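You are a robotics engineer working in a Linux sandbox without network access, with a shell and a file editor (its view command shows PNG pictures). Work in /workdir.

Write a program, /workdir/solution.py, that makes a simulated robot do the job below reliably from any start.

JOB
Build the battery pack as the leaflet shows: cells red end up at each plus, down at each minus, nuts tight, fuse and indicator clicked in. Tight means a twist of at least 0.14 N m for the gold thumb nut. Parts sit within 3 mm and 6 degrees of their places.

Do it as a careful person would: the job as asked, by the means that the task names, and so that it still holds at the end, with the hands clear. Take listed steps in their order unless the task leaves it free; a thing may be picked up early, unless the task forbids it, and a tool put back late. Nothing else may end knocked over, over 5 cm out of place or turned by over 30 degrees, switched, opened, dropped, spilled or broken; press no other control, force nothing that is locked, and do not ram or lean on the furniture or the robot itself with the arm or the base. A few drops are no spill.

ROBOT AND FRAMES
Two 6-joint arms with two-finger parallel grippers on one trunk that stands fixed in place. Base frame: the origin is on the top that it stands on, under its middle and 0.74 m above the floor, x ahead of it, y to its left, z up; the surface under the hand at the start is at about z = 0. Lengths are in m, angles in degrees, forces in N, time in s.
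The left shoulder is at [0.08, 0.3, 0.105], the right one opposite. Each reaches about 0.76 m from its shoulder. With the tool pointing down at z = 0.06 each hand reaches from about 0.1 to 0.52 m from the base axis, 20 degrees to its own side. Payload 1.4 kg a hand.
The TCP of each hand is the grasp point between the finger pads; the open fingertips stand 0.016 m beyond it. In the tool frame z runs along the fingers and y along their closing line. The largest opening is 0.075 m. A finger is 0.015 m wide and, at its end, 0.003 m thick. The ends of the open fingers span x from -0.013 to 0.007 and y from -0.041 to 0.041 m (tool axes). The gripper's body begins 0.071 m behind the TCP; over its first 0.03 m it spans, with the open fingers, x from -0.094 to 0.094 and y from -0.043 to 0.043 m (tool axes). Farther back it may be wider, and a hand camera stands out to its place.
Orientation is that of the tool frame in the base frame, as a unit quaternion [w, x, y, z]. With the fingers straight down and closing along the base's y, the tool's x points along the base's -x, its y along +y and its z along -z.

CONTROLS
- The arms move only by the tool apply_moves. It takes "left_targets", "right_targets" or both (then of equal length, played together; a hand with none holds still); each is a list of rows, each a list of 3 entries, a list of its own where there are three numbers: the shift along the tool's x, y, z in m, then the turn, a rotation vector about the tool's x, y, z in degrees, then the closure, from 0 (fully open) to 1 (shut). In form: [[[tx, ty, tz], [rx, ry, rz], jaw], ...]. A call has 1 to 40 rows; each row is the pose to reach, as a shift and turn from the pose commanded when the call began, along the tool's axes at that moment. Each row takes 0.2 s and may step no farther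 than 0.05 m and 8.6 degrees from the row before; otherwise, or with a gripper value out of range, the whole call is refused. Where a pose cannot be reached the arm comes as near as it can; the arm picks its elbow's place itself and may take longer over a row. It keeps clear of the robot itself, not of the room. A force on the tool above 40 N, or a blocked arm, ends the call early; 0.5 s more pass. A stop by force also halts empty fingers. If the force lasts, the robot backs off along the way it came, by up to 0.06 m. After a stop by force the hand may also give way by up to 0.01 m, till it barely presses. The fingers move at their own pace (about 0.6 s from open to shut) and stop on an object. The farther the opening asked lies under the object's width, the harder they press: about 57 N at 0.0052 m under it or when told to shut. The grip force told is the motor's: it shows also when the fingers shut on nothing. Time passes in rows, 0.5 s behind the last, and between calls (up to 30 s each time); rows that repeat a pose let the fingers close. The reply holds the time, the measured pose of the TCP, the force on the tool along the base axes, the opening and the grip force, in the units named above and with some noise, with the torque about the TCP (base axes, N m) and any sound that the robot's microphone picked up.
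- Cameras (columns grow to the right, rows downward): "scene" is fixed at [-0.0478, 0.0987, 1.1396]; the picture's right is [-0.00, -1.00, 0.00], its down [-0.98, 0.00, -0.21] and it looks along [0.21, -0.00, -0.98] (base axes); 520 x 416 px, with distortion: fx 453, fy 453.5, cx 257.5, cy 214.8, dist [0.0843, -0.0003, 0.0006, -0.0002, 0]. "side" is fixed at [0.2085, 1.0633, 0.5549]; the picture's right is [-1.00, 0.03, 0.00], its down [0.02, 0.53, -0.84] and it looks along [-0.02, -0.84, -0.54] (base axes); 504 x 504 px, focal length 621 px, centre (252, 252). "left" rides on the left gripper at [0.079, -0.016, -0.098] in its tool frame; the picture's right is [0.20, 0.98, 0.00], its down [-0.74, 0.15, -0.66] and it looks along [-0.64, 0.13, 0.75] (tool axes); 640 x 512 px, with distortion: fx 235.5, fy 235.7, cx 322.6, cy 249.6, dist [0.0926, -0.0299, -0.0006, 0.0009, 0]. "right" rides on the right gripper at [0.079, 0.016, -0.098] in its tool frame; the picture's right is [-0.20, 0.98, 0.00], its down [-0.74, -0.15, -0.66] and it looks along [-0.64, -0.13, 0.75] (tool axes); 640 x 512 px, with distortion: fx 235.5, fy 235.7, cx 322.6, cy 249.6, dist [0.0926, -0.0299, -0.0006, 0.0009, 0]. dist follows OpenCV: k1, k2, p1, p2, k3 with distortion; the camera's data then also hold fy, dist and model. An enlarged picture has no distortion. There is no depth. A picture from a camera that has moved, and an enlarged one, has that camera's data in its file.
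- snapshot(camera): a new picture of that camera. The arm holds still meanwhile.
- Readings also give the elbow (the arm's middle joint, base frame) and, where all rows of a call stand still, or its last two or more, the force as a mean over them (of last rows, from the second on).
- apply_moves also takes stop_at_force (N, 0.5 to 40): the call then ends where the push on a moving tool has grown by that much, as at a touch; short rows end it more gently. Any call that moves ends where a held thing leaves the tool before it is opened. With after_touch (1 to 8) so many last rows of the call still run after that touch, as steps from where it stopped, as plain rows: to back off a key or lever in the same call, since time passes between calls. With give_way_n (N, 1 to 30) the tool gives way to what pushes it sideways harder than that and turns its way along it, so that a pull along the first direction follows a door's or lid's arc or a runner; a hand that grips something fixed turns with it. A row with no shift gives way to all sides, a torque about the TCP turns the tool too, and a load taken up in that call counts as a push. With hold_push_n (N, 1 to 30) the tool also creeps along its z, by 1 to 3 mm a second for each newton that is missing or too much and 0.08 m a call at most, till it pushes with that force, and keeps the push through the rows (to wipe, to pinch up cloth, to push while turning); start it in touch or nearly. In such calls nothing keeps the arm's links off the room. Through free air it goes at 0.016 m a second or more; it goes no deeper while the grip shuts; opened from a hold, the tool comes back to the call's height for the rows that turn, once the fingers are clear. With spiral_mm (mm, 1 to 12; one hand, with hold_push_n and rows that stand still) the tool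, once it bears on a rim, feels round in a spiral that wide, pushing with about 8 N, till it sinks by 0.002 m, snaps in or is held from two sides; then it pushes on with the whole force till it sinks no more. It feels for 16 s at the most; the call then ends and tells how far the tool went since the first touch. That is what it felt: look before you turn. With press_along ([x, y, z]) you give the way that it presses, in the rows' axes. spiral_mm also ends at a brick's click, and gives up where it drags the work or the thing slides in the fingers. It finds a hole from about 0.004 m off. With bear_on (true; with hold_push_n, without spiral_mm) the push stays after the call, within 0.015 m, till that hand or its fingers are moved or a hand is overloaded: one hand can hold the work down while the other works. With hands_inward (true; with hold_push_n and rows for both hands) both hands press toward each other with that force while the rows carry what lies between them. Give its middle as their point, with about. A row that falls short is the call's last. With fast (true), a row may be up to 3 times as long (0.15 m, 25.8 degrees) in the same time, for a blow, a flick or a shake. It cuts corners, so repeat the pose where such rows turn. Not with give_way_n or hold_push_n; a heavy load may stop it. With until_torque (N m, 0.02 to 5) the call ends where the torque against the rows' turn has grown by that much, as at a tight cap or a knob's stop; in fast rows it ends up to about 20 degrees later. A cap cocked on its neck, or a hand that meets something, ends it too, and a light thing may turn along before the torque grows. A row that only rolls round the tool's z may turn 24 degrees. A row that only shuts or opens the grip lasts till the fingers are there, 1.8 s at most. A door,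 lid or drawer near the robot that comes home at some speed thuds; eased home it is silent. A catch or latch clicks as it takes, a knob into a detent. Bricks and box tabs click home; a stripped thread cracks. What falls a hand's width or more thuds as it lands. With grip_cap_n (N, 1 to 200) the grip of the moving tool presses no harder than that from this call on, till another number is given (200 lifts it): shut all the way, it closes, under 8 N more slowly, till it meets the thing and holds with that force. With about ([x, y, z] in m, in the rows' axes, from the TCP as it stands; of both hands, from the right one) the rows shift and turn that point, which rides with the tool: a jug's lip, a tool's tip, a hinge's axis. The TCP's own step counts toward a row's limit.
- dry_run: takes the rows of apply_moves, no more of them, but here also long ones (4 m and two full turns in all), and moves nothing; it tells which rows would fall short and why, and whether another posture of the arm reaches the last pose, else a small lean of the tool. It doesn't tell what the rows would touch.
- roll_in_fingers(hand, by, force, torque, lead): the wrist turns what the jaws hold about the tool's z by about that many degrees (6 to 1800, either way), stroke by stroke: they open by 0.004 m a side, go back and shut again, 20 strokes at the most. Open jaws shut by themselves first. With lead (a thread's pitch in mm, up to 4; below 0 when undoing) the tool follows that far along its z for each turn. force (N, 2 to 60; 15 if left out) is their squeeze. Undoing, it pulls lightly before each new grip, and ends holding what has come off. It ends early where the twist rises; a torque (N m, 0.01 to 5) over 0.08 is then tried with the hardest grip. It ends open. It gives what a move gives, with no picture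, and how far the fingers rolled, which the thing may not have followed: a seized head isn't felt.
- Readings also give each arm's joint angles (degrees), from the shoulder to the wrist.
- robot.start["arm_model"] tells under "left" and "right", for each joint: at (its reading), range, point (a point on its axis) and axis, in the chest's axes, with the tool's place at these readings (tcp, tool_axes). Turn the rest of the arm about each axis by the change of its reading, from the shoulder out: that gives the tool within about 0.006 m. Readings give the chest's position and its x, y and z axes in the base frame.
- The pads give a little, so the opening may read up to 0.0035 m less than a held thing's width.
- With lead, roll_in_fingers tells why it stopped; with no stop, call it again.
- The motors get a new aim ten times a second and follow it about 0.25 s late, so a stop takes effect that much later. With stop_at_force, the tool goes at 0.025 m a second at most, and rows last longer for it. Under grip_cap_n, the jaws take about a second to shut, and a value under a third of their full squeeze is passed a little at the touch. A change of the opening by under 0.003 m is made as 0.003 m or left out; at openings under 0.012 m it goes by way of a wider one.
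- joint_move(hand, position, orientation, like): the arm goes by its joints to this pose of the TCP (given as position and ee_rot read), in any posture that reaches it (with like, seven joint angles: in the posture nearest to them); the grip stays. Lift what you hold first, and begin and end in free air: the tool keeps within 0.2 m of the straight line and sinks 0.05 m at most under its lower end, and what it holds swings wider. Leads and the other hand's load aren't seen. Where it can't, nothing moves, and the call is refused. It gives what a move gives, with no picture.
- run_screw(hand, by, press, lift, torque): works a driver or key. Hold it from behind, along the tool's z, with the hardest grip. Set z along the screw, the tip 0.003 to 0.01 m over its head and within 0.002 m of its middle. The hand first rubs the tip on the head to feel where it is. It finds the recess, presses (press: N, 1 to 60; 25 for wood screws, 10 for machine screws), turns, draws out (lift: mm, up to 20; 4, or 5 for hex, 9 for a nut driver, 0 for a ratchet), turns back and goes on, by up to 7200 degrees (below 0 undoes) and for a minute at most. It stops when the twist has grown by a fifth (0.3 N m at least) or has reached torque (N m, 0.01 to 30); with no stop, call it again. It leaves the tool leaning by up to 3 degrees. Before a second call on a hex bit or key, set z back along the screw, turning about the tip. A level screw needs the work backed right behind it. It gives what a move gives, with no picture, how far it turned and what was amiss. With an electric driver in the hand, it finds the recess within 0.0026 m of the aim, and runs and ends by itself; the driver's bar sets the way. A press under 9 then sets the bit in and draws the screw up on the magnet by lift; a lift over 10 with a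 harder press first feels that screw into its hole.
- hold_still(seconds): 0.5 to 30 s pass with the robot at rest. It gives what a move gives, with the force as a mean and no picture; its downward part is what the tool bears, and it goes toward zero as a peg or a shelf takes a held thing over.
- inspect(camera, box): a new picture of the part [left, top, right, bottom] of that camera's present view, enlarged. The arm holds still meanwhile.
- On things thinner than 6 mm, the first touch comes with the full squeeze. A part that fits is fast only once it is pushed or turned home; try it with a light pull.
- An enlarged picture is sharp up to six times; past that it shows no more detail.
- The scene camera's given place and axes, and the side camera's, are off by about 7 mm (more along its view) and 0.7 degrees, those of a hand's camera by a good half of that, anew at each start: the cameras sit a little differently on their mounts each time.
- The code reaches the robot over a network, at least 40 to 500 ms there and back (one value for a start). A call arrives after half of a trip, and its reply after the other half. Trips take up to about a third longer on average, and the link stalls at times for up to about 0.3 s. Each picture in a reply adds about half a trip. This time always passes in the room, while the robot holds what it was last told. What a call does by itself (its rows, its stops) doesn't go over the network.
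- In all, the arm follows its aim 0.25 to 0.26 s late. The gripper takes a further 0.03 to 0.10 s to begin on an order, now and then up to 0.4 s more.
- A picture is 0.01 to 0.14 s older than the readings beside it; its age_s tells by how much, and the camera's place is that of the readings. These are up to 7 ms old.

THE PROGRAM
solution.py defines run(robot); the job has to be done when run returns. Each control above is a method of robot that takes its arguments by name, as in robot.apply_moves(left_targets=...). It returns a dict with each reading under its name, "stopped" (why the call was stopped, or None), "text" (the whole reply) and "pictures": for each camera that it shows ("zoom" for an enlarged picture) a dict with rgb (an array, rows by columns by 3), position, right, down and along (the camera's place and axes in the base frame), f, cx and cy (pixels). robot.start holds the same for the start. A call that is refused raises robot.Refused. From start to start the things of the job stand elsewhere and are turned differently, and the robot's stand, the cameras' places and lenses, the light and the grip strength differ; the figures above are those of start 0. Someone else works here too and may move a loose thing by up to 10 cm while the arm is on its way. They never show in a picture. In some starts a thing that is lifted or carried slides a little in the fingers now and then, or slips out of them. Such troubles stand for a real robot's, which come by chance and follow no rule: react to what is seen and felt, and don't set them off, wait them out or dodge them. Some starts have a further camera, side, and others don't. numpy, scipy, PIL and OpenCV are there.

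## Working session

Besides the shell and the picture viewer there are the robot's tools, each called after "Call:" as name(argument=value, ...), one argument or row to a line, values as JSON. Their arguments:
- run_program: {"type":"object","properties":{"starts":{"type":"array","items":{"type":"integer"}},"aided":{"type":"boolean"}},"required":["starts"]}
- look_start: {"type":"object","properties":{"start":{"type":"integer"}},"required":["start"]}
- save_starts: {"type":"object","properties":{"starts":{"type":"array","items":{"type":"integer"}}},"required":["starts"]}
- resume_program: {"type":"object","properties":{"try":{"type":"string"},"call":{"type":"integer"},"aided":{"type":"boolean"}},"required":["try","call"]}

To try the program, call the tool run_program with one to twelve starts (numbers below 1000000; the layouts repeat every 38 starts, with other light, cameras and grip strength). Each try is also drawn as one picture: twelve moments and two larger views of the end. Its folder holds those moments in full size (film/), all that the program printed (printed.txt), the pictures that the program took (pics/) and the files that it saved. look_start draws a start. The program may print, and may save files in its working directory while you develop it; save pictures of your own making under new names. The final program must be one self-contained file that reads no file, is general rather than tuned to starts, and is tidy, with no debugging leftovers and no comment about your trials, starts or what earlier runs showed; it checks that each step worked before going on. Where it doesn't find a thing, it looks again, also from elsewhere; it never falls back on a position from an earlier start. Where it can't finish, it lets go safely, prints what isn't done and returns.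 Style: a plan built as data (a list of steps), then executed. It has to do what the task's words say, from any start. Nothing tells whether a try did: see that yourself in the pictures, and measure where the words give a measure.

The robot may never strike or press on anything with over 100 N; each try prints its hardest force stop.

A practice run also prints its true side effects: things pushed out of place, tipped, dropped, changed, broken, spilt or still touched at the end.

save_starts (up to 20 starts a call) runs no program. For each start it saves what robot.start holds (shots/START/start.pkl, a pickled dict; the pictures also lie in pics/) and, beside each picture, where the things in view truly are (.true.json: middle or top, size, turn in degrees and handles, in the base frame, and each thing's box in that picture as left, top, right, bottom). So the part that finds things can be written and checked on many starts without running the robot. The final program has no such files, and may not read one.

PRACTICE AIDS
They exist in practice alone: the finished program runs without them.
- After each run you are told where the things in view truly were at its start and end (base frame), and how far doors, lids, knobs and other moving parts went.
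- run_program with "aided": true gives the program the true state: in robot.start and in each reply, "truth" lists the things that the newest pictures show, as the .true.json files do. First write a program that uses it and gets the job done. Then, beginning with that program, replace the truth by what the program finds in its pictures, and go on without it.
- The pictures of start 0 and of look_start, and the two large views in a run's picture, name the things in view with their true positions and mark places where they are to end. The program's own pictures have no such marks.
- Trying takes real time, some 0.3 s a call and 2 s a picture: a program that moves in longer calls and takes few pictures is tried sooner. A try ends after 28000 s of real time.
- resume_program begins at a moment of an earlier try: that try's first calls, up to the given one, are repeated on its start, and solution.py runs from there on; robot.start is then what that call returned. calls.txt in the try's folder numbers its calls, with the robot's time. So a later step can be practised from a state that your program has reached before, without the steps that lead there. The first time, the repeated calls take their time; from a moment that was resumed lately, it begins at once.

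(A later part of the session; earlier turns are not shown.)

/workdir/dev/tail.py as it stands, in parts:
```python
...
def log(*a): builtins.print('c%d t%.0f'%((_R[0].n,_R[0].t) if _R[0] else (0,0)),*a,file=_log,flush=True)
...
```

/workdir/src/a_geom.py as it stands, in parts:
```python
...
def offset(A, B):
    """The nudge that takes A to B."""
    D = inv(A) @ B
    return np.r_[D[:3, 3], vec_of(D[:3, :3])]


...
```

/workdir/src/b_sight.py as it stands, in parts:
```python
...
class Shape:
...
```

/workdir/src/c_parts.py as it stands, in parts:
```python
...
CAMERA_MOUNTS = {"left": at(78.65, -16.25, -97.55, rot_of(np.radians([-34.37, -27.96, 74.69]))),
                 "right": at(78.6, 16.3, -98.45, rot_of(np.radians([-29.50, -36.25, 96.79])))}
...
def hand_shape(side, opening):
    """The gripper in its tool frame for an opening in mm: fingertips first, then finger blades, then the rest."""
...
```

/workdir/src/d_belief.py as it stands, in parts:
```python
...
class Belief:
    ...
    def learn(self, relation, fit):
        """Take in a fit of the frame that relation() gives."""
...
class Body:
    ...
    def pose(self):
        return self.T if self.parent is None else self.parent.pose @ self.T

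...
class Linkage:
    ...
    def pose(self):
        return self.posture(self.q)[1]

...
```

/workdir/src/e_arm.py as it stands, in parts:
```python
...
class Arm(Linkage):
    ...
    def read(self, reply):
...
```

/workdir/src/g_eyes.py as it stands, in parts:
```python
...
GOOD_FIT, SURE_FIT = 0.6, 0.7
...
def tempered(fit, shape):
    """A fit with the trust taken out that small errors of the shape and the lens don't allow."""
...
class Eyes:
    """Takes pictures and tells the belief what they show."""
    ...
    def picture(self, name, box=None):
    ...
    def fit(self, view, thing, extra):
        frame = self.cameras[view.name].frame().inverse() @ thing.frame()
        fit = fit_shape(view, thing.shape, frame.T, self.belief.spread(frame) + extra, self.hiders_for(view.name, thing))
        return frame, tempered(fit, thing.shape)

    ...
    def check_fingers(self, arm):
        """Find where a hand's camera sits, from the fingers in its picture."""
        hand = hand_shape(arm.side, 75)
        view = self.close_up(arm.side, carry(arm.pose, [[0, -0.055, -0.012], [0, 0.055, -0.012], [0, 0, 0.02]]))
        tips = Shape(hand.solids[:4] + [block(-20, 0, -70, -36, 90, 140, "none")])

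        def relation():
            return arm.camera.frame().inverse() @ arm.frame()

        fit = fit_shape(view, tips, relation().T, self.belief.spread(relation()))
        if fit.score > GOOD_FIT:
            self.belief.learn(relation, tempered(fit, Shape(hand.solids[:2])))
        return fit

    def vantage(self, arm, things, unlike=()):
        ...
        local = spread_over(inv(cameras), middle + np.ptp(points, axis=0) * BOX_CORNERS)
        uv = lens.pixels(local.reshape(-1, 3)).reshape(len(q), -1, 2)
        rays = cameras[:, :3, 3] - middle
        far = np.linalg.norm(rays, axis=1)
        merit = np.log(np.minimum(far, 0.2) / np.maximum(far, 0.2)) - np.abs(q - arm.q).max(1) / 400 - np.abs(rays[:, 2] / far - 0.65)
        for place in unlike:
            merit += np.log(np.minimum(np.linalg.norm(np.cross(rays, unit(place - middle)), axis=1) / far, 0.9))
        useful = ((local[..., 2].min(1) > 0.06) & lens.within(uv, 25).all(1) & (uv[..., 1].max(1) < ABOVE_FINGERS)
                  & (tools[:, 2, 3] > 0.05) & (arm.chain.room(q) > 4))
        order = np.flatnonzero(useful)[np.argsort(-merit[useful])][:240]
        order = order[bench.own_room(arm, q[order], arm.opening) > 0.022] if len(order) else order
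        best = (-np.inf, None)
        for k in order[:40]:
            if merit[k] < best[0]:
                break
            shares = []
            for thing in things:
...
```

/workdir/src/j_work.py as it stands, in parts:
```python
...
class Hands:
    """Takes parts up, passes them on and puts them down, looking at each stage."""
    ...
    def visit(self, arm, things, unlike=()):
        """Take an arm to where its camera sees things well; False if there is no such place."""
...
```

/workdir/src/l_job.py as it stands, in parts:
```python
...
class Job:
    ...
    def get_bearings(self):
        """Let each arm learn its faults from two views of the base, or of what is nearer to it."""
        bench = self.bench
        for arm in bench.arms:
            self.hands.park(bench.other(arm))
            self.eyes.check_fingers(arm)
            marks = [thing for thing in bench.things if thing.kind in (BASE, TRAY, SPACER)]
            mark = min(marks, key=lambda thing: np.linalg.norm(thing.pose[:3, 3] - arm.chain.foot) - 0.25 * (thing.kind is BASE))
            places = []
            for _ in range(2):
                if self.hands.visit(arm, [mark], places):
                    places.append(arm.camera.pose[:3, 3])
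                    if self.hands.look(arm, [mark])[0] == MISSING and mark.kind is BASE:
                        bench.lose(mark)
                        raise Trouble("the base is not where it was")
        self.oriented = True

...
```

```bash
        for arm in sorted(bench.arms, key=lambda arm: np.linalg.norm(thing.pose[:3, 3] - arm.chain.foot)):
            self.hands.park(bench.other(arm))
            if self.hands.visit(arm, [thing]):
                view = self.finder.prepared(self.eyes.close_up(arm.side, corners_of([thing]), 0.05))
                bench.lose(thing)
                if thing not in self.finder.search([view]):
                    raise Trouble(f"the {thing.kind.name} is not where it was")
                break
        thing.examined = True

    def loose(self, kind):
        """The parts of a kind that are still to be fitted: one in hand, else first those most in the way."""
        bench = self.bench
        things = [thing for thing in bench.all_of(kind) if not thing.step]
        if not things:
            raise Trouble(f"no {kind.name} is to be found")
        base = bench.all_of(BASE)[0]
        return [thing for thing in things if thing.parent] or sorted(
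            things, key=lambda thing: gap(thing.pose, base.pose)[0] + 0.15 * self.finder.over(TRAY, thing.pose[:3, 3]))

    def fitted_by(self, step):
        return next((thing for thing in self.bench.all_of(step.kind) if thing.step and np.allclose(thing.step.seat, step.seat)), None)

    def bring_in(self, step):
        """Fetch a part and lower it into its seat, still held."""
        things = self.loose(step.kind)
        if not things[0].examined and not things[0].parent:
            self.examine(things[0])
        hold, thing = self.hands.fetch(things, self.bench.all_of(step.on)[0].pose @ step.seat, step.clear)
        seating = Seating(self.hands, step, thing, hold.arm)
        seating.insert(hold.twin)
        return seating

    def seat(self, step):
        if not self.fitted_by(step):
            seating = self.bring_in(step)
            seating.leave()
            seating.confirm()
        thing = self.fitted_by(step)
        if abs(thing.T[2, 3] - step.seat[2, 3]) > 0.003:
            thing.attach(None)
            thing.step = None
            raise Trouble(f"the {thing.kind.name} sits too high")

    def screw_on(self, step):
        if not self.fitted_by(step):
            seating = self.bring_in(step)
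            arm, nut, grasp = seating.arm, seating.thing, inv(seating.thing.T)
            seating.expect(seating.height())
            arm.held = None
            Screwing(self.hands, nut).catch_thread(arm, grasp)
            arm.set_jaws(0.036)
            arm.glide(raised(arm.pose, 0.025), 0.006)
            seating.confirm()
        Screwing(self.hands, self.fitted_by(step)).run_down(-0.0003)

    def tighten(self, step):
        Screwing(self.hands, self.fitted_by(step)).tighten()

    def click_in(self, step):
        thing = self.fitted_by(step)
        if thing:
            seating = Seating(self.hands, step, thing, self.bench.arms[0])
            seating.seat = step.seat @ min(thing.kind.twins, key=lambda twin: gap(step.seat @ twin, thing.T)[1])
            seating.press_on_top()
        else:
            seating = self.bring_in(step)
            seating.press_held()
            seating.leave(0 if seating.clicked else 0.002)
        seating.confirm()
        if seating.height() > (0.0022 if seating.clicked else 0.0008) or not (seating.clicked or thing):
            raise Trouble(f"the {step.kind.name} has not clicked in")

    def recover(self):
        """Free the hands, see what they still hold, and find what is lost."""
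        for arm in self.bench.arms:
            arm.rest()
            if arm.held and arm.width < arm.grip.width - 0.006:
                self.bench.lose(arm.held)
            if not arm.held:
                arm.set_jaws(max(arm.width + 0.012, 0.036) if arm.width < 0.05 else arm.width, grip_cap_n=200)
        for arm in sorted(self.bench.arms, key=lambda arm: bool(arm.held)):
            self.hands.back_off(arm)

    def carry_out(self, step):
        failure = None
        for _ in range(TRIES):
            try:
                if failure:
                    self.recover()
                if any(kind in (BASE, step.kind) for kind in self.finder.missing()) or self.bench.lost or not self.mapped:
                    self.survey()
                if not self.bench.all_of(BASE):
                    raise Trouble("the base is not to be found")
                if not self.oriented:
                    self.get_bearings()
                return getattr(self, step.action)(step)
            except (Trouble, self.robot.Refused) as trouble:
                failure = trouble
                print(f"{step.text}: {trouble}")
        raise Trouble(str(failure))

    def clear_hands(self):
        """Put down what is still held, and take both arms out of the way."""
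        self.recover()
        for arm in self.bench.arms:
            if arm.held:
                self.hands.put_away(arm)
        for arm in self.bench.arms:
            self.hands.park(arm)


def run(robot):
    job, steps = Job(robot), make_plan()
    try:
        while steps:
            job.carry_out(steps[0])
            print("done:", steps.pop(0).text)
    except Trouble as trouble:
        print("gave up:", trouble)
    finally:
        if steps:
            print("not done:", "; ".join(step.text for step in steps))
        try:
            job.clear_hands()
        except (Trouble, robot.Refused) as trouble:
            print("the hands could not be cleared:", trouble)
E
python3 - <<'E'
p='/workdir/src/i_find.py'; s=open(p).read()
old=s[s.index('    def prepared(self, view):'):s.index('    def wanting(')]
new='''    def arms_in(self, name):
        return [(shape, T, grow if name in CAMERA_MOUNTS else 0.012) for shape, T, grow in self.eyes.arm_hiders(self.bench.arms, name)]

    def prepared(self, view):
        view.arms, view.spots = self.arms_in(view.name), spots_in(view)
        return view

'''
s=s.replace(old,new)
s=s.replace('''        self.bench.belief.learn(lambda: camera.frame().inverse() @ thing.frame(), tempered(sighting.fit, kind.shape))
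''','''        self.bench.belief.learn(lambda: camera.frame().inverse() @ thing.frame(), tempered(sighting.fit, kind.shape))
        thing.examined = not self.disturbed and kind not in (FUSE, INDICATOR)
''')
open(p,'w').write(s)
p='/workdir/src/j_work.py'; s=open(p).read()
s=s.replace('''    def pass_on(self''','''    def put_away(self, arm):
        """Stand a held part on the nearest free spot, or else let it go low over one."""
        thing = arm.held
        planner, node = Planner(self.bench, thing), (arm, Grip(inv(thing.T), arm.grip.width, arm.grip.depth))
        hold = planner.on_table(node, node)[1]
        if hold is None:
            raise Trouble(f"there is no place to put the {thing.kind.name} down")
        self.stand(hold, thing)

    def pass_on(self''').replace("Stand a held part on the nearest free spot, or else let it go low over one.","Stand a held part on a free spot.")
open(p,'w').write(s)
E
cat > dev/build.py <<'E'
"""python3 dev/build.py [dev|clean] -> solution.py"""
import glob,re,sys
mode=sys.argv[1] if len(sys.argv)>1 else 'dev'
head='''"""Builds the six-cell battery pack as its leaflet shows.

The plan (make_plan) is a list of steps, which Job carries out. Things are found in wide views by colour and outline;
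one Kalman filter then keeps their poses together with the faults of the arms and cameras, and is corrected by a close
look at every stage. Holds, changes of hand and routes are planned clear of all that is known to be on the bench.
"""
import copy
import heapq
import itertools
import math
from functools import lru_cache

import cv2
import numpy as np
from scipy import ndimage
from scipy.linalg import block_diag
from scipy.spatial import ConvexHull
from scipy.spatial.transform import Rotation
'''
body=[]
for p in sorted(glob.glob('/workdir/src/[a-z]_*.py')):
    s=open(p).read(); s=s[s.index('# ---'):]; body.append(s.rstrip()+'\n')
s=head+'\n'+'\n\n'.join(body)
if mode=='clean':
    s=re.sub(r'\n    def note\(self, \*_\):\n        pass\n','',s)
    s=re.sub(r'\n *self\.note\(.*\)(?=\n)','',s)
    s=s.replace('\n\nSeating.note = Screwing.note\n','').replace('        self.tried = tried\n','').replace('        self.total = best[0]\n','')
    assert 'note' not in s
else:
    s+='\n\n'+open('/workdir/dev/tail.py').read()
    if len(sys.argv)>2: s+='\n'+open(sys.argv[2]).read()
open('/workdir/solution.py','w').write(s); compile(s,'solution.py','exec'); print(len(s.split('\n')),'lines')
E
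cat > dev/tail.py <<'E'
# ---- development logging (not part of the final program)
import pickle,time,sys,traceback,builtins
np.set_printoptions(precision=2,suppress=True,linewidth=200)
_log=open('log.txt','w'); _R=[None]; _T0=time.time()
def log(*a): builtins.print('c%d t%.0f'%((_R[0].n,_R[0].t) if _R[0] else (0,0)),*a,file=_log,flush=True)
def print(*a):
    log('>>>',*a)
    if not str(a[0]).startswith('done'): builtins.print(*a)
KINDS=[BASE,CELL,SPACER,BRIDGE,NUT,FUSE,INDICATOR,LEAFLET,TRAY,HOLDER,REST]
class Count:
    def __init__(s,robot,n=0): s._r=robot; s.n=n; s.start=robot.start; s.Refused=robot.Refused; s.t=0
    def __getattr__(s,k):
        f=getattr(s._r,k)
        def g(**a):
            r=f(**a); s.n+=1; s.t=r.get('t',s.t)
            odd={k:v for k,v in r.items() if not k.startswith(('left_','right_','chest','t','pictures','left joints','right joints','stopped','zoom')) and 'times; it' not in k}
            if odd or r.get('stopped'): log('   !!',k,odd,r.get('stopped'))
            return r
        return g
def save(obj,robot,path):
    class P(pickle.Pickler):
        def persistent_id(_,o):
            if o is robot: return 'robot'
            for i,k in enumerate(KINDS):
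                if o is k: return ('k',i)
                if o is k.shape: return ('s',i)
            if isinstance(o,type) and globals().get(o.__name__) is o: return ('c',o.__name__)
    P(open(path,'wb')).dump((obj,robot.n))
def load(path,robot):
    class P(pickle.Unpickler):
        def persistent_load(_,p): return robot if p=='robot' else globals()[p[1]] if p[0]=='c' else KINDS[p[1]] if p[0]=='k' else KINDS[p[1]].shape
    obj,robot.n=P(open(path,'rb')).load(); return obj
def _draw(view,shape,T,others,im,col=(0,255,0)):
    if im is None: im=np.ascontiguousarray(view.rgb[:,:,::-1])
    p=outlines(view,shape,T,others,spacing=6)[0]
    if len(p):
      for u,v in view.pixels(carry(T,p)): cv2.circle(im,(int(round(u*8)),int(round(v*8))),6,col,-1,cv2.LINE_AA,3)
    return im
_look=Hands.look
def look(s,arm,things,points=None):
    e=s.eyes; side=arm.side; m=e.measure; out=[]; st={}
    def measure(v,th,d):
        before=inv(e.cameras[side].pose)@th.pose; f=m(v,th,d); now=inv(e.cameras[side].pose)@th.pose; st['v']=v; st[th]=f
        c=th.shape.middle; dd=(carry(now,c)-carry(before,c))*1000
        if th in things[:2] or th is things[-1] or f.count>=25 and (th.kind is BRIDGE or f.score<.6): out.append('%s %.2f/%d d%.1f a%.1f'%(th.kind.name[:3],f.score,f.count,np.linalg.norm(dd),gap(now,before)[1]))
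        return f
    e.measure=measure
    try: r=_look(s,arm,things,points)
    finally: del e.measure
    im=None; n=s.bench.robot.n
    for th in things: im=_draw(st['v'],th.shape,inv(e.cameras[side].pose)@th.pose,e.hiders_for(side,th),im)
    cv2.imwrite('v%04d.jpg'%n,im); log('    look',side[0],'; '.join(out))
    return r
Hands.look=look
def _name(h):
    T=h.grip.T; return '%s%+d@%d'%(h.arm.side[0].upper(),round(math.degrees(math.atan2(-T[0,2]-T[1,2],-T[2,2]))),(T@[0,0,.012,1])[0 if h.grip.width==.03 else 2]*1000)
_chain=Planner.chain
def chain(s,*a):
    t=time.time(); c=_chain(s,*a); log('  plan',s.kind.name,s.thing.pose[:3,3]*1000,_name(c[0])+''.join(('~' if g.in_air else '_')+_name(t) for g,t in zip(c[1:-1:2],c[2::2])),'%.1f %.0fs'%(s.total,time.time()-t)); return c
Planner.chain=chain
Seating.note=lambda s,tag,h,x: log('   ',tag,'%.1f %.2f'%(h*1000,x*1000),'F',s.arm.force)
Screwing.note=lambda s,a,tw: log('    stroke %d h %.2f'%(a,s.height()*1000),np.array(tw),s.arm.side[0],'tilt %.0f'%angle(s.grasp[:3,2],-Z))
def _fnote(s,kind,clue,found):
    if found: log('  find',kind.name,clue[0],found[0].view.name,' '.join('%.2f@%.2f,%.2f'%(x.merit,*(x.view.pose@x.fit.T)[:2,3]) for x in found[:4]))
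Finder.note=_fnote
_search=Finder.search
def search(s,views):
    new=_search(s,views); v=views[-1]; v.pose=s.eyes.cameras[v.name].pose; im=np.ascontiguousarray(v.rgb[:,:,::-1])
    for th in s.bench.things: im=_draw(v,th.shape,inv(v.pose)@th.pose,s.hiders(v,th),im)
    cv2.imwrite('f%04d.jpg'%s.bench.robot.n,im); log('  found',[t.kind.name for t in new],'missing',[k.name for k in s.missing()]); return new
Finder.search=search
_grasp=Hands.grasp
def grasp(s,hold,thing,*a):
    _grasp(s,hold,thing,*a); log('    gripped w %.1f F %.0f'%(hold.arm.width*1000,hold.arm.reply[hold.arm.side+'_grip_force']))
Hands.grasp=grasp
_carry=Job.carry_out
def carry_out(s,step):
    k=[x.text for x in make_plan()].index(step.text); log('STEP',k,step.text,'real %.0f'%(time.time()-_T0))
    if s.mapped: save(s,s.robot,'s%d_%d.pkl'%(k,s.robot.n))
    _carry(s,step)
Job.carry_out=carry_out
_run=run
def run(robot):
    robot=_R[0]=Count(robot)
    try: _run(robot)
    except Exception: log(traceback.format_exc()); raise
    log('END real %.0f'%(time.time()-_T0)); builtins.print('END calls',robot.n,'t',robot.t,'real %.0f'%(time.time()-_T0))
def resume(path,first,last=99):
    def go(robot):
        robot=_R[0]=Count(robot); job=load(path,robot); job.bench.clutter=job.bench.clutter
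        try:
            for step in make_plan()[first:last]: job.carry_out(step); log('>>> done',step.text)
            job.clear_hands()
        except Exception: log(traceback.format_exc()); raise
    return go
E
sed -i 's/f.note=note; f.search(views)/f.note=note; f.search(views)/; s/s.fit.score,s.share/s.fit.score,s.merit/' dev/fnd.py
python3 dev/build.py clean && python3 -m pyflakes solution.py 2>/dev/null; python3 dev/build.py; python3 dev/fnd.py -v 30 | grep -i 'tray\|^30'
```

```text
2588 lines
2704 lines
   cell tray bright 0.0s 
   cell tray red 1.6s 0.63/0.6@0.40,0.28 (0.63) 0.36/0.4@0.43,0.29 0.30/0.3@0.43,0.24 0.29/0.3@0.43,0.28
30 16s [] shift [ 2.12  0.82 -0.  ]  [(0.63, 'cell tray'), (0.87, 'base'), (0.92, 'cell')]
```

```bash
cd /workdir; export OMP_NUM_THREADS=1; python3 - <<'E'
p='src/l_job.py'; s=open(p).read()
s=s.replace('''            self.eyes.check_fingers(arm)
''','')
s=s.replace('''            places = []
            for _ in range(2):
                if self.hands.visit(arm, [mark], places):
                    places.append(arm.camera.pose[:3, 3])
''','''            places, checked = [], False
            for _ in range(2):
                if self.hands.visit(arm, [mark], places):
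                    places.append(arm.camera.pose[:3, 3])
                    checked = checked or self.eyes.check_fingers(arm)
''')
open(p,'w').write(s)
p='src/g_eyes.py'; s=open(p).read()
s=s.replace('''        """Find where a hand's camera sits, from the fingers in its picture."""
        hand = hand_shape(arm.side, 75)''','''        """Find where a hand's camera sits, from the fingers in its picture; True if they were seen well."""
        hand = hand_shape(arm.side, arm.opening)''')
s=s.replace('''        if fit.score > GOOD_FIT:
            self.belief.learn(relation, tempered(fit, Shape(hand.solids[:2])))
        return fit
''','''        if fit.score > SURE_FIT:
            self.belief.learn(relation, tempered(fit, Shape(hand.solids[:2])))
        return fit.score > SURE_FIT
''')
s=s.replace("(tools[:, 2, 3] > 0.05)","(tools[:, 2, 3] > 0.11)")
open(p,'w').write(s)
p='dev/tail.py'; s=open(p).read()
s=s.replace("_grasp=Hands.grasp","""_cf=Eyes.check_fingers
def cf(s,arm):
    r=_cf(s,arm); log('    fingers',arm.side,r,offset(CAMERA_MOUNTS[arm.side],arm.camera.T)*([1000]*3+[57.3]*3)); return r
Eyes.check_fingers=cf
_grasp=Hands.grasp""")
open(p,'w').write(s)
E
python3 dev/build.py
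```

```text
2708 lines
```

Call:
run_program(
  starts=[1],
)

```text
start 1: the program ran to its end; ended at 676 s after 544 calls; force stops 0; side effects: none; picture: runs/032_start1/film.png
truly, at the start (base frame, m): pack base middle [0.248, 0.064, 0.046], turned 57.0 degrees; lithium cell middle [0.314, -0.148, 0.033], turned -176.0 degrees; lithium cell middle [0.381, -0.167, 0.037], turned -111.0 degrees; lithium cell middle [0.363, -0.216, 0.037], turned -111.0 degrees; lithium cell middle [0.45, -0.138, 0.037], turned -111.0 degrees; lithium cell middle [0.432, -0.186, 0.037], turned -111.0 degrees; lithium cell middle [0.285, -0.35, 0.033], turned 144.0 degrees; spacer frame middle [0.338, 0.285, 0.02], turned -89.0 degrees; contact bridge middle [0.408, 0.287, 0.021], turned -89.0 degrees; gold thumb nut middle [0.153, -0.095, 0.007], turned -1.0 degrees; gold thumb nut middle [0.28, -0.238, 0.007], turned -159.0 degrees; plug-in fuse middle [0.259, 0.351, 0.015], turned -68.0 degrees; charge indicator middle [0.237, 0.219, 0.008], turned -108.0 degrees; frame rest middle [0.373, 0.286, 0.008], turned -89.0 degrees; cell block middle [0.406, -0.177, 0.008], turned -111.0 degrees; fuse holder middle [0.269, 0.327, 0.005], turned -68.0 degrees
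truly, at the end (base frame, m): pack base middle [0.247, 0.064, 0.046], turned 57.0 degrees; lithium cell middle [0.266, 0.093, 0.041], turned -68.0 degrees; lithium cell middle [0.253, 0.074, 0.041], turned -162.0 degrees; lithium cell middle [0.229, 0.035, 0.041], turned 156.0 degrees; lithium cell middle [0.279, 0.113, 0.041], turned 48.0 degrees; lithium cell middle [0.241, 0.055, 0.041], turned -144.0 degrees; spacer frame middle [0.247, 0.064, 0.052], turned -123.0 degrees; contact bridge middle [0.247, 0.064, 0.078], turned 58.0 degrees; gold thumb nut middle [0.203, -0.005, 0.094], turned -66.0 degrees; gold thumb nut middle [0.28, -0.238, 0.007], turned -159.0 degrees; plug-in fuse middle [0.259, 0.351, 0.015], turned -68.0 degrees; charge indicator middle [0.237, 0.219, 0.008], turned -108.0 degrees; fuse holder middle [0.269, 0.327, 0.005], turned -68.0 degrees; keypad board middle [0.29, -0.585, 0.027], turned -90.0 degrees; plate rest middle [0.33, -0.585, 0.009], turned -90.0 degrees; switch plate middle [0.37, -0.585, 0.021], turned -90.0 degrees
cell red end up at plus 1: the right arm was stopped: stopped in row 11 (right hand): the held thing left the tool; the commanded pose is now the measured one
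cell red end up at plus 1: the cell is not where it was
nut 1 on its stud: the nut is not to be seen on its stud
nut 1 on its stud: the nut is not to be seen on its stud
nut 1 on its stud: the nut is not to be seen on its stud
nut 1 on its stud: the nut is not to be seen on its stud
nut 1 on its stud: the nut is not to be seen on its stud
nut 1 on its stud: the nut is not to be seen on its stud
nut 1 on its stud: the nut is not to be seen on its stud
nut 1 on its stud: the nut is not to be seen on its stud
gave up: the nut is not to be seen on its stud
not done: nut 1 on its stud; nut 2 on its stud; nut 2 tight; nut 1 tight; nut 2 tight; fuse clicked in; indicator clicked in
END calls 544 t 676.4 real 505
```

```bash
cd /workdir; ls runs/032_start1 | head -150; tail -60 runs/032_start1/log.txt
```

```text
calls.txt
f0024.jpg
f0071.jpg
f0082.jpg
f0091.jpg
f0094.jpg
f0109.jpg
f0120.jpg
f0129.jpg
f0132.jpg
film
film.png
log.txt
pics
printed.txt
s1_160.pkl
s2_199.pkl
s3_227.pkl
s4_271.pkl
s5_318.pkl
s6_369.pkl
s7_399.pkl
s8_434.pkl
solution.py
v0028.jpg
v0030.jpg
v0034.jpg
v0036.jpg
v0038.jpg
v0041.jpg
v0048.jpg
v0050.jpg
v0051.jpg
v0134.jpg
v0135.jpg
v0138.jpg
v0143.jpg
v0145.jpg
v0146.jpg
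v0151.jpg
v0157.jpg
v0160.jpg
v0162.jpg
v0166.jpg
v0171.jpg
v0173.jpg
v0174.jpg
v0180.jpg
v0186.jpg
v0190.jpg
v0196.jpg
v0199.jpg
v0201.jpg
v0203.jpg
v0208.jpg
v0210.jpg
v0211.jpg
v0218.jpg
v0224.jpg
v0227.jpg
v0229.jpg
v0232.jpg
v0236.jpg
v0238.jpg
v0240.jpg
v0244.jpg
v0250.jpg
v0254.jpg
v0255.jpg
v0263.jpg
v0268.jpg
v0271.jpg
v0275.jpg
v0278.jpg
v0282.jpg
v0284.jpg
v0286.jpg
v0290.jpg
v0297.jpg
v0302.jpg
v0303.jpg
v0309.jpg
v0315.jpg
v0318.jpg
v0322.jpg
v0325.jpg
v0331.jpg
v0334.jpg
v0336.jpg
v0340.jpg
v0346.jpg
v0350.jpg
v0351.jpg
v0358.jpg
v0366.jpg
v0369.jpg
v0371.jpg
v0375.jpg
v0379.jpg
v0381.jpg
v0382.jpg
v0384.jpg
v0390.jpg
v0396.jpg
v0399.jpg
v0402.jpg
v0406.jpg
v0410.jpg
v0413.jpg
v0414.jpg
v0416.jpg
v0424.jpg
v0431.jpg
v0434.jpg
v0438.jpg
v0441.jpg
v0448.jpg
v0450.jpg
v0451.jpg
v0456.jpg
v0458.jpg
v0459.jpg
v0467.jpg
v0471.jpg
v0476.jpg
v0482.jpg
v0484.jpg
v0487.jpg
v0493.jpg
v0499.jpg
v0505.jpg
v0511.jpg
v0520.jpg
v0527.jpg
v0533.jpg
v0539.jpg
c429 t522     creep 14.2 0.32 F [ 0.3  0.  -0.1]
c430 t524     down -0.1 0.51 F [-0.4 -0.4 -0.2]
c431 t524     look l bri 0.94/185 d0.0 a0.0; bas 0.98/78 d0.6 a0.1; cel 0.00/0 d0.0 a0.0
c431 t524     seen -0.0 0.90 F [-0.4 -0.4 -0.2]
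c434 t527     look l bri 0.97/242 d0.8 a0.5; bas 0.98/78 d0.2 a0.1; cel 0.00/0 d0.0 a0.0
c434 t527     home 0.4 0.67 F [ 0.   0.  -0.4]
c434 t527 >>> done: bridge on the cells
c434 t527 STEP 8 nut 1 on its stud real 378
c434 t527   plan nut [149.78 -96.71  -0.01] R+0@7 1.0 6s
c438 t542     look r nut 0.80/95 d0.4 a0.0
c441 t544     look r nut 0.77/94 d0.1 a0.0
c446 t549     gripped w 19.6 F 60
c448 t550     look r nut 0.71/60 d0.8 a0.1
c448 t550   plan nut [ 149.3  -100.31   32.27] R+0@5 1.8 4s
c450 t557     look r nut 0.75/61 d0.1 a0.1
c451 t557     look r nut 0.79/46 d0.0 a0.1; bas 0.96/165 d0.7 a0.1; bri 0.86/97 d0.7 a0.2; cel 0.00/0 d0.0 a0.0
c456 t561     look r nut 0.83/43 d0.0 a0.1; bas 0.96/155 d0.1 a0.0; bri 0.97/95 d0.2 a0.1; cel 0.00/0 d0.0 a0.0
c456 t561     doubt 16.5 0.49 F [0.5 0.5 0.4]
c458 t566     look l nut 0.00/0 d0.0 a0.0; bas 0.62/482 d4.1 a0.7; bri 0.98/274 d0.6 a0.3; cel 0.90/23 d0.0 a0.0
c459 t566     look l nut 1.00/13 d0.0 a0.0; bas 0.79/29 d0.4 a0.1; bri 0.98/227 d0.2 a0.1; cel 0.96/24 d0.0 a0.0
c460 t569     creep 13.4 1.21 F [1.  1.2 0.2]
c461 t570     creep 9.8 1.07 F [ 0.3 -0.2  1.9]
c462 t570     creep 9.6 0.79 F [-0.9  1.9  2.5]
c463 t571     creep 9.3 0.91 F [0.  0.7 3.8]
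c464 t572     creep 8.9 0.95 F [-0.7 -0.7  4.5]
c465 t573     creep 8.8 0.76 F [0.3 0.8 7.9]
c466 t574     creep 8.6 0.65 F [0.3 1.6 7.3]
c467 t574     look l nut 0.00/0 d0.0 a0.0; bas 0.69/26 d0.1 a0.0; bri 0.98/221 d0.1 a0.1; cel 0.90/32 d0.0 a0.1
c467 t574     seen 8.5 0.77 F [0.3 1.6 7.3]
c471 t578     look r nut 0.82/42 d0.0 a0.0; bas 0.95/173 d1.5 a0.4; bri 0.98/92 d0.2 a0.0; cel 0.00/0 d0.0 a0.0
c471 t578     doubt 15.0 0.50 F [ 0.9  1.2 -1. ]
c472 t580     creep 11.2 2.54 F [1.2 2.8 0.1]
c473 t581     creep 10.2 0.62 F [0.8 2.2 0.3]
c474 t582     creep 7.8 0.68 F [1.3 0.8 0.4]
c475 t583     creep 6.4 0.25 F [0.6 2.4 2. ]
c476 t583     look l nut 0.73/13 d0.0 a0.0; bas 0.71/24 d0.0 a0.0; bri 0.99/218 d0.1 a0.0; cel 0.91/33 d0.1 a0.1
c476 t583     seen 6.4 0.26 F [0.6 2.4 2. ]
c482 t593     look l nut 0.54/63 d0.0 a0.0; bas 0.68/28 d0.5 a0.1; bri 0.98/224 d0.3 a0.1; cel 0.91/34 d0.1 a0.1
c484 t596     look r nut 0.82/81 d0.7 a0.2; bas 0.98/260 d1.4 a0.2; bri 0.99/219 d0.3 a0.1; cel 0.00/0 d0.0 a0.0
c484 t596     home 5.3 0.32 F [0.9 0.4 0.1]
c487 t605     look l bas 1.00/242 d0.4 a0.1; bri 0.95/182 d0.2 a0.1; nut 0.58/71 d0.0 a0.0
c487 t605 >>> nut 1 on its stud: the nut is not to be seen on its stud
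c493 t612     look l bas 1.00/248 d0.3 a0.1; bri 0.94/189 d0.2 a0.0; nut 0.58/71 d0.0 a0.0
c493 t612 >>> nut 1 on its stud: the nut is not to be seen on its stud
c499 t619     look l bas 1.00/248 d0.1 a0.0; bri 0.94/190 d0.0 a0.0; nut 0.59/71 d0.0 a0.0
c499 t619 >>> nut 1 on its stud: the nut is not to be seen on its stud
c505 t626     look l bas 1.00/250 d0.1 a0.0; bri 0.94/190 d0.0 a0.0; nut 0.59/71 d0.0 a0.0
c505 t626 >>> nut 1 on its stud: the nut is not to be seen on its stud
c511 t633     look l bas 1.00/249 d0.1 a0.0; bri 0.95/191 d0.0 a0.0; nut 0.63/71 d0.3 a0.0
c520 t646     look l bas 0.99/235 d0.2 a0.0; bri 0.95/192 d0.2 a0.0; nut 0.57/93 d0.0 a0.0
c520 t646 >>> nut 1 on its stud: the nut is not to be seen on its stud
c527 t655     look l bas 1.00/245 d0.2 a0.0; bri 0.93/188 d0.1 a0.0; nut 0.59/71 d0.0 a0.0
c527 t655 >>> nut 1 on its stud: the nut is not to be seen on its stud
c533 t662     look l bas 1.00/246 d0.1 a0.0; bri 0.93/191 d0.1 a0.0; nut 0.59/71 d0.0 a0.0
c533 t662 >>> nut 1 on its stud: the nut is not to be seen on its stud
c539 t669     look l bas 1.00/248 d0.1 a0.0; bri 0.93/190 d0.1 a0.0; nut 0.60/71 d0.0 a0.0
c539 t669 >>> nut 1 on its stud: the nut is not to be seen on its stud
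c539 t669 >>> gave up: the nut is not to be seen on its stud
c539 t669 >>> not done: nut 1 on its stud; nut 2 on its stud; nut 2 tight; nut 1 tight; nut 2 tight; fuse clicked in; indicator clicked in
c544 t676 END real 505
```

```bash
cd /workdir; wc -l src/*.py dev/*.py; cat src/k_seat.py
```

```text
   194 src/a_geom.py
   374 src/b_sight.py
   176 src/c_parts.py
   170 src/d_belief.py
   123 src/e_arm.py
   220 src/f_bench.py
   175 src/g_eyes.py
   212 src/h_plan.py
   233 src/i_find.py
   199 src/j_work.py
   301 src/k_seat.py
   233 src/l_job.py
    13 dev/an1.py
    50 dev/armfit.py
    20 dev/armfit2.py
    37 dev/armfit3.py
    21 dev/armfit4.py
    35 dev/build.py
    28 dev/bundle.py
    88 dev/drv.py
    51 dev/fnd.py
    20 dev/fric.py
    10 dev/fric2.py
    36 dev/geo.py
    44 dev/geo2.py
    18 dev/geo3.py
    32 dev/geo4.py
     9 dev/geo5.py
    16 dev/kin0.py
    11 dev/mont.py
    29 dev/nutx.py
    47 dev/off.py
    36 dev/opt.py
    24 dev/rect.py
    22 dev/selfc.py
    10 dev/stiff.py
     9 dev/survey.py
    25 dev/survey2.py
    18 dev/t1.py
     8 dev/t2.py
    14 dev/t3.py
     4 dev/t4.py
    99 dev/tail.py
    16 dev/why.py
    78 dev/xl2.py
    94 dev/xlib.py
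  3682 total
from j_work import *

# ------------------------------------------- seating, pressing and screwing

PITCH = 0.001
TIGHT_TWIST = 0.2
RUNNING_GRIP = 15


def clicked(reply):
    return any(word in str(reply.get("heard")) for word in ("snap", "click"))


class Seating:
    """One part on its way into its seat."""

    def __init__(self, hands, step, thing, arm):
        self.hands, self.bench, self.step, self.thing, self.arm = hands, hands.bench, step, thing, arm
        self.on = self.bench.all_of(step.on)[0]
        self.seat = step.seat
        self.seer, self.clicked = arm, False
        corners = thing.shape.corners
        self.bottom = corners[(corners @ step.seat[2, :3]).argsort()[:24]]

    def tool(self, height):
        return raised(self.on.pose @ self.seat, height) @ inv(self.thing.T)

    def height(self):
        return (inv(self.on.pose) @ self.thing.pose)[2, 3] - self.seat[2, 3]

    def astray(self, wander=np.zeros(3)):
        """How far the part's foot is to the side of its way in."""
        miss = carry(self.thing.pose, self.bottom) - carry(self.on.pose @ self.seat, self.bottom) - wander
        return np.linalg.norm(miss[:, :2], axis=1).max()

    def doubt(self):
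        """How unsure it is where the part's foot is, seen from above."""
        frame = self.on.frame().inverse() @ self.thing.frame()
        A = frame.T[:2, :3] @ adjoint(pose(-self.bottom.mean(0)))[:3]
        return math.sqrt(np.linalg.eigvalsh(A @ self.bench.belief.spread(frame) @ A.T)[-1])

    def look(self, arm, wide=False):
        """Measure the part and the pack in one picture."""
        pack = [thing for thing in self.bench.pack() if thing is not self.thing]
        points = corners_of([self.thing])
        points = corners_of(pack + [self.thing]) if wide else box_round(np.vstack([points, points - self.height() * Z]), 0.025)
        part, base = self.hands.look(arm, [self.thing] + pack, points)[:2]
        if wide and base == MISSING:
            self.bench.lose(pack[0])
            raise Trouble("the base is not where it was")
        return part

    def look_from_aside(self):
        other = self.bench.other(self.arm)
        if self.seer is self.arm and self.hands.visit(other, [self.thing, self.on], [self.arm.camera.pose[:3, 3]]):
            self.seer = other
            self.look(other, wide=True)
            self.look(other)

    def line_up(self, twin):
        """Bring the part over its seat, and measure both."""
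        arm, clear = self.arm, self.step.clear
        self.seat = self.step.seat @ twin
        self.hands.park(self.bench.other(arm))
        self.hands.go(arm, self.tool(clear))
        self.hands.check_held(arm)
        self.look(arm, wide=True)
        if self.thing.shape.radius > 0.05:
            arm.glide(self.tool(clear + 0.004) @ pose((0, 0.035 * np.sign(arm.camera.T[1, 3]), 0)), 0.01)
            self.look(arm, wide=True)
        if arm.chain.room(arm.readings_for(np.array([self.tool(clear), self.tool(0)]))).min() < 0.3:
            raise Moved(f"the {self.thing.kind.name} has shifted in the fingers")
        arm.glide(self.tool(clear), 0.006)
        arm.settle(self.tool(clear), carry(self.thing.T, self.bottom), within=0.001, tries=3)

    def enter(self, wander):
        """Creep down to the seat's mouth and on, steering sideways; True if the part goes in."""
        arm, mouth = self.arm, self.step.mouth
        aim = self.height()
        for _ in range(16):
            above = self.height() - mouth
            if above < -0.002 or aim < mouth - 0.008:
                break
            aim -= 0.0006 if 0.0005 < above < 0.004 and self.astray(wander) > self.step.play else 0.003
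            arm.steer(shifted(self.tool(self.height()), wander), shifted(self.tool(aim), wander))
            self.note("creep", self.height(), self.astray())
        return self.height() < mouth - 0.0015

    def lower(self):
        """Let the part down as far as it goes freely."""
        step = self.step
        for beyond in (0.004, 0.009):
            if self.height() > step.let_go + 0.001:
                self.arm.glide(self.tool(step.let_go - beyond), 0.003)
                self.note("down", self.height(), self.astray())

    def insert(self, twin):
        """Line the held part up and lower it in; on a miss, lift it, look again and try a little aside."""
        arm, step = self.arm, self.step
        self.line_up(twin)
        over, wander = min(step.mouth + 0.008, step.clear), np.zeros(3)
        try:
            for attempt in range(8):
                arm.glide(self.tool(over), 0.005)
                arm.settle(self.tool(over), carry(self.thing.T, self.bottom), within=0.0008, tries=2)
                self.hands.check_grip(arm)
                self.look(arm)
                self.note("doubt", self.height(), self.doubt())
                if attempt >= 2 or self.doubt() > step.play / 2:
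                    self.look_from_aside()
                if self.enter(wander):
                    self.lower()
                elif step.kind in (FUSE, INDICATOR):
                    arm.bear_down(self.tool(self.height() - 0.001), self.thing.T[:3, 3], 5)
                self.look(self.seer)
                self.note("seen", self.height(), self.astray())
                if self.height() < step.let_go + step.spare:
                    return
                wander = np.r_[self.bench.rng.normal(0, 0.0002 * attempt, 2), 0]
            raise Trouble(f"the {self.thing.kind.name} does not go in")
        except Trouble:
            if arm.held:
                arm.glide(raised(arm.pose, step.clear - self.height()), 0.005)
            raise

    def press(self, tool, point, forces):
        """Press harder and harder till the click is heard; tool(sunk) is the tool's pose for the part so far down."""
        arm, start, extra = self.arm, self.arm.pose[2, 3], 0.0
        for force in forces:
            sunk = start - arm.pose[2, 3]
            arm.bear_down(tool(sunk + 0.001), point, force + extra)
            extra = float(np.clip(extra + 0.6 * (force - arm.force[2]), -4, 4))
            self.note("press", start - arm.pose[2, 3], force / 1000)
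            self.clicked = clicked(arm.reply)
            if self.clicked or start - arm.pose[2, 3] > 0.009:
                break
        arm.bear_down(tool(start - arm.pose[2, 3]), point, 0)
        arm.trim = np.zeros(6)

    def press_held(self):
        height = self.height()
        self.press(lambda sunk: self.tool(height - sunk), self.thing.T[:3, 3], (6, 10, 13, 16, 19, 22))

    def press_on_top(self):
        """Press the part home with the shut fingertips."""
        bench, thing = self.bench, self.thing
        options = []
        for arm, yaw, tilt in itertools.product(bench.arms, range(0, 360, 45), (0, 15, -15, 30, -30, 45, -45)):
            tip = np.array([1.0 if tilt == 0 else 6.5 if tilt < 0 else -4.5, 0, 16.4]) * MM
            tool = thing.pose @ pose((0, 0, thing.shape.corners[:, 2].max()), rot(Z, yaw) @ rot(Y, tilt) @ DOWN) @ pose(-tip)
            q = arm.readings_for(np.array([raised(tool, -0.005), raised(tool, 0.02)]))
            if arm.chain.room(q).min() > JOINT_ROOM:
                cost = strain(arm.chain.room(q).min()) + crowding(bench.room(arm, q, 0, bench.obstacles([thing])).min())
                options.append((cost + abs(tilt) / 15, arm, inv(thing.pose) @ tool, tip))
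        cost, arm, touch, tip = min(options, key=lambda option: option[0], default=(np.inf,) * 4)
        if np.isinf(cost):
            raise Trouble(f"no hand can press on the {thing.kind.name}")
        self.arm = self.seer = arm
        self.hands.park(bench.other(arm))
        self.hands.go(arm, raised(thing.pose @ touch, 0.02), 0.03)
        self.look(arm)
        arm.set_jaws(0)
        tool = thing.pose @ touch
        arm.glide(raised(tool, 0.005), 0.004)
        arm.settle(raised(tool, 0.005), [tip], within=0.0008, tries=3)
        arm.glide(raised(tool, -0.002), 0.002)
        height = arm.pose[2, 3] - tool[2, 3]
        self.press(lambda sunk: raised(tool, height - sunk), tip, (6, 12, 16, 20, 24, 28))
        arm.glide(raised(arm.pose, 0.025), 0.006)
        arm.set_jaws(0.04)
        self.expect(0 if self.clicked else self.height())

    def expect(self, height):
        spread = spread_of((0.4, 0.4, 0.5 if self.clicked else 1.0), (0.4, 0.4, 0.01 if self.thing.kind.round else 0.3))
        self.thing.reset(raised(self.seat, height), spread, self.on)
        self.thing.step = self.step

    def leave(self, height=0.0):
        """Let the part go and rise clear of it."""
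        self.hands.release(self.arm, self.on)
        self.expect(height)
        self.arm.glide(raised(self.arm.pose, 0.028), 0.006)

    def confirm(self):
        """Make sure that the part is to be seen at its seat."""
        found = self.look(self.seer)
        for arm in (self.arm, self.bench.other(self.arm)):
            if found != SEEN and self.hands.visit(arm, [self.thing]):
                found = self.look(arm)
        if found == MISSING:
            self.bench.lose(self.thing)
            raise Trouble(f"the {self.thing.kind.name} is not in its seat")
        self.note("home", self.height(), self.astray())


class Screwing:
    """Turns a nut on its stud, stroke by stroke."""

    def __init__(self, hands, nut):
        self.hands, self.bench, self.nut = hands, hands.bench, nut
        self.arm = self.grasp = self.first = self.last = None

    def height(self):
        return self.nut.T[2, 3] - self.nut.step.seat[2, 3]

    def sweep(self, arm, grasp):
        """The angles between which an arm can turn the nut with a grasp, the greater first."""
        angles = np.arange(-360, 360, 6.0)
        q = arm.readings_for(raised(self.nut.pose @ spin(Z, angles) @ grasp, np.array([0, 0.025])[:, None, None]))
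        free = (arm.chain.room(q).min(0) > 3) & np.r_[True, np.abs(np.diff(q[0], axis=0)).max(1) < 30]
        if free.any():
            free[free] = self.bench.room(arm, q[0][free], 36, self.bench.obstacles([self.nut])) > 0.0005
        labels, count = ndimage.label(free)
        runs = [angles[labels == k + 1] for k in range(count)]
        return [(run[-1], run[0]) for run in runs]

    def turn(self, start, end, rise, step=16, **options):
        """Swing the tool round the stud, so far above the grasp."""
        angles = np.linspace(start, end, math.ceil(abs(end - start) / step) + 1)[1:]
        self.arm.follow([self.arm.aim_for(self.tool(a, rise)) for a in angles], **options)

    def tool(self, turned_to, rise):
        return raised(self.nut.pose @ spin(Z, turned_to) @ self.grasp, rise)

    def catch_thread(self, arm, grasp):
        """With the grip that set the nut on, turn it back a little and then on."""
        self.arm, self.grasp = arm, grasp
        for first, last in self.sweep(arm, grasp):
            if last <= 0 <= first:
                arm.trim = np.zeros(6)
                self.turn(0, first, -0.004, fast=True)
                self.turn(first, last, -0.004, fast=True)

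    def come_to(self):
        """Choose the hand and the grasp with the longest stroke, and set the open fingers round the nut."""
        options = [((first - last) * (1 - 0.12 * grip.cost), arm, grip.T, first, last) for arm in self.bench.arms
                   for grip in NUT.grips if grip.T[2, 2] < -0.6 for first, last in self.sweep(arm, grip.T)]
        merit, self.arm, self.grasp, self.first, self.last = max(options, key=lambda option: option[0], default=(0,) * 5)
        if merit < 20:
            raise Trouble("no hand can turn the nut")
        self.hands.park(self.bench.other(self.arm))
        self.hands.go(self.arm, self.tool(self.first, 0.025), 0.036)
        self.look(0.025)
        self.arm.glide(self.tool(self.first, 0.002), 0.005)

    def look(self, margin=0.006):
        things = self.bench.all_of(BASE) + self.bench.all_of(BRIDGE) + [self.nut]
        if self.hands.look(self.arm, things, box_round(corners_of([self.nut]), margin))[-1] == MISSING:
            raise Trouble("the nut is not to be seen on its stud")

    def stroke(self, most, tighten):
        """Grip, turn by so many degrees at most, let go and swing back; gives the twists felt on the way."""
        arm, at, twists = self.arm, self.first, []
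        end = max(self.last, self.first - most)
        arm.settle(self.tool(at, 0), within=0.001, tries=2)
        arm.set_jaws(0, grip_cap_n=200 if tighten else RUNNING_GRIP)
        if abs(arm.width - NUT.grips[0].width) > 0.004:
            raise Trouble(f"the fingers shut to {in_mm(arm.width)} mm on the nut")
        arm.trim = np.zeros(6)
        while at > end and not (len(twists) >= 3 and min(twists[-3:]) > TIGHT_TWIST):
            to = max(at - (10 if twists and twists[-1] > 0.11 else 24), end) if tighten else end
            self.turn(at, to, -0.003, 8 if tighten else 16, fast=not tighten)
            twists.append(arm.torque @ arm.pose[:3, 2] / arm.pose[2, 2])
            at = to
        arm.set_jaws(0.036)
        self.turn(at, self.first, 0.002, 22, fast=True)
        self.nut.T = raised(self.nut.T, -PITCH * (self.first - at) / 360)
        self.nut.loosen(spread_of((0.05, 0.05, 0.25), (0.1, 0.1, 0.01)))
        self.look()
        self.note(self.first - at, twists)
        return twists

    def run_down(self, height):
        """Turn the nut lightly till it is down to a height over its seat."""
        self.come_to()
        for _ in range(math.ceil(4000 / (self.first - self.last))):
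            if self.height() < height + 0.0001:
                return self.rise()
            self.stroke(max((self.height() - height) / PITCH * 360, 60), tighten=False)
        raise Trouble("the nut does not run down")

    def tighten(self):
        """Turn the nut with the full grip till the twist stays high and the nut is down."""
        self.come_to()
        twists = []
        for _ in range(math.ceil(1300 / (self.first - self.last))):
            twists += self.stroke(360, tighten=True)
            if len(twists) >= 3 and min(twists[-3:]) > TIGHT_TWIST and self.height() < 0.0015:
                return self.rise()
        self.rise()
        if np.mean(twists[-12:]) < 0.16:
            raise Trouble("the nut does not come tight")

    def rise(self):
        self.arm.glide(raised(self.arm.pose, 0.025), 0.006)

    def note(self, *_):
        pass


Seating.note = Screwing.note
```

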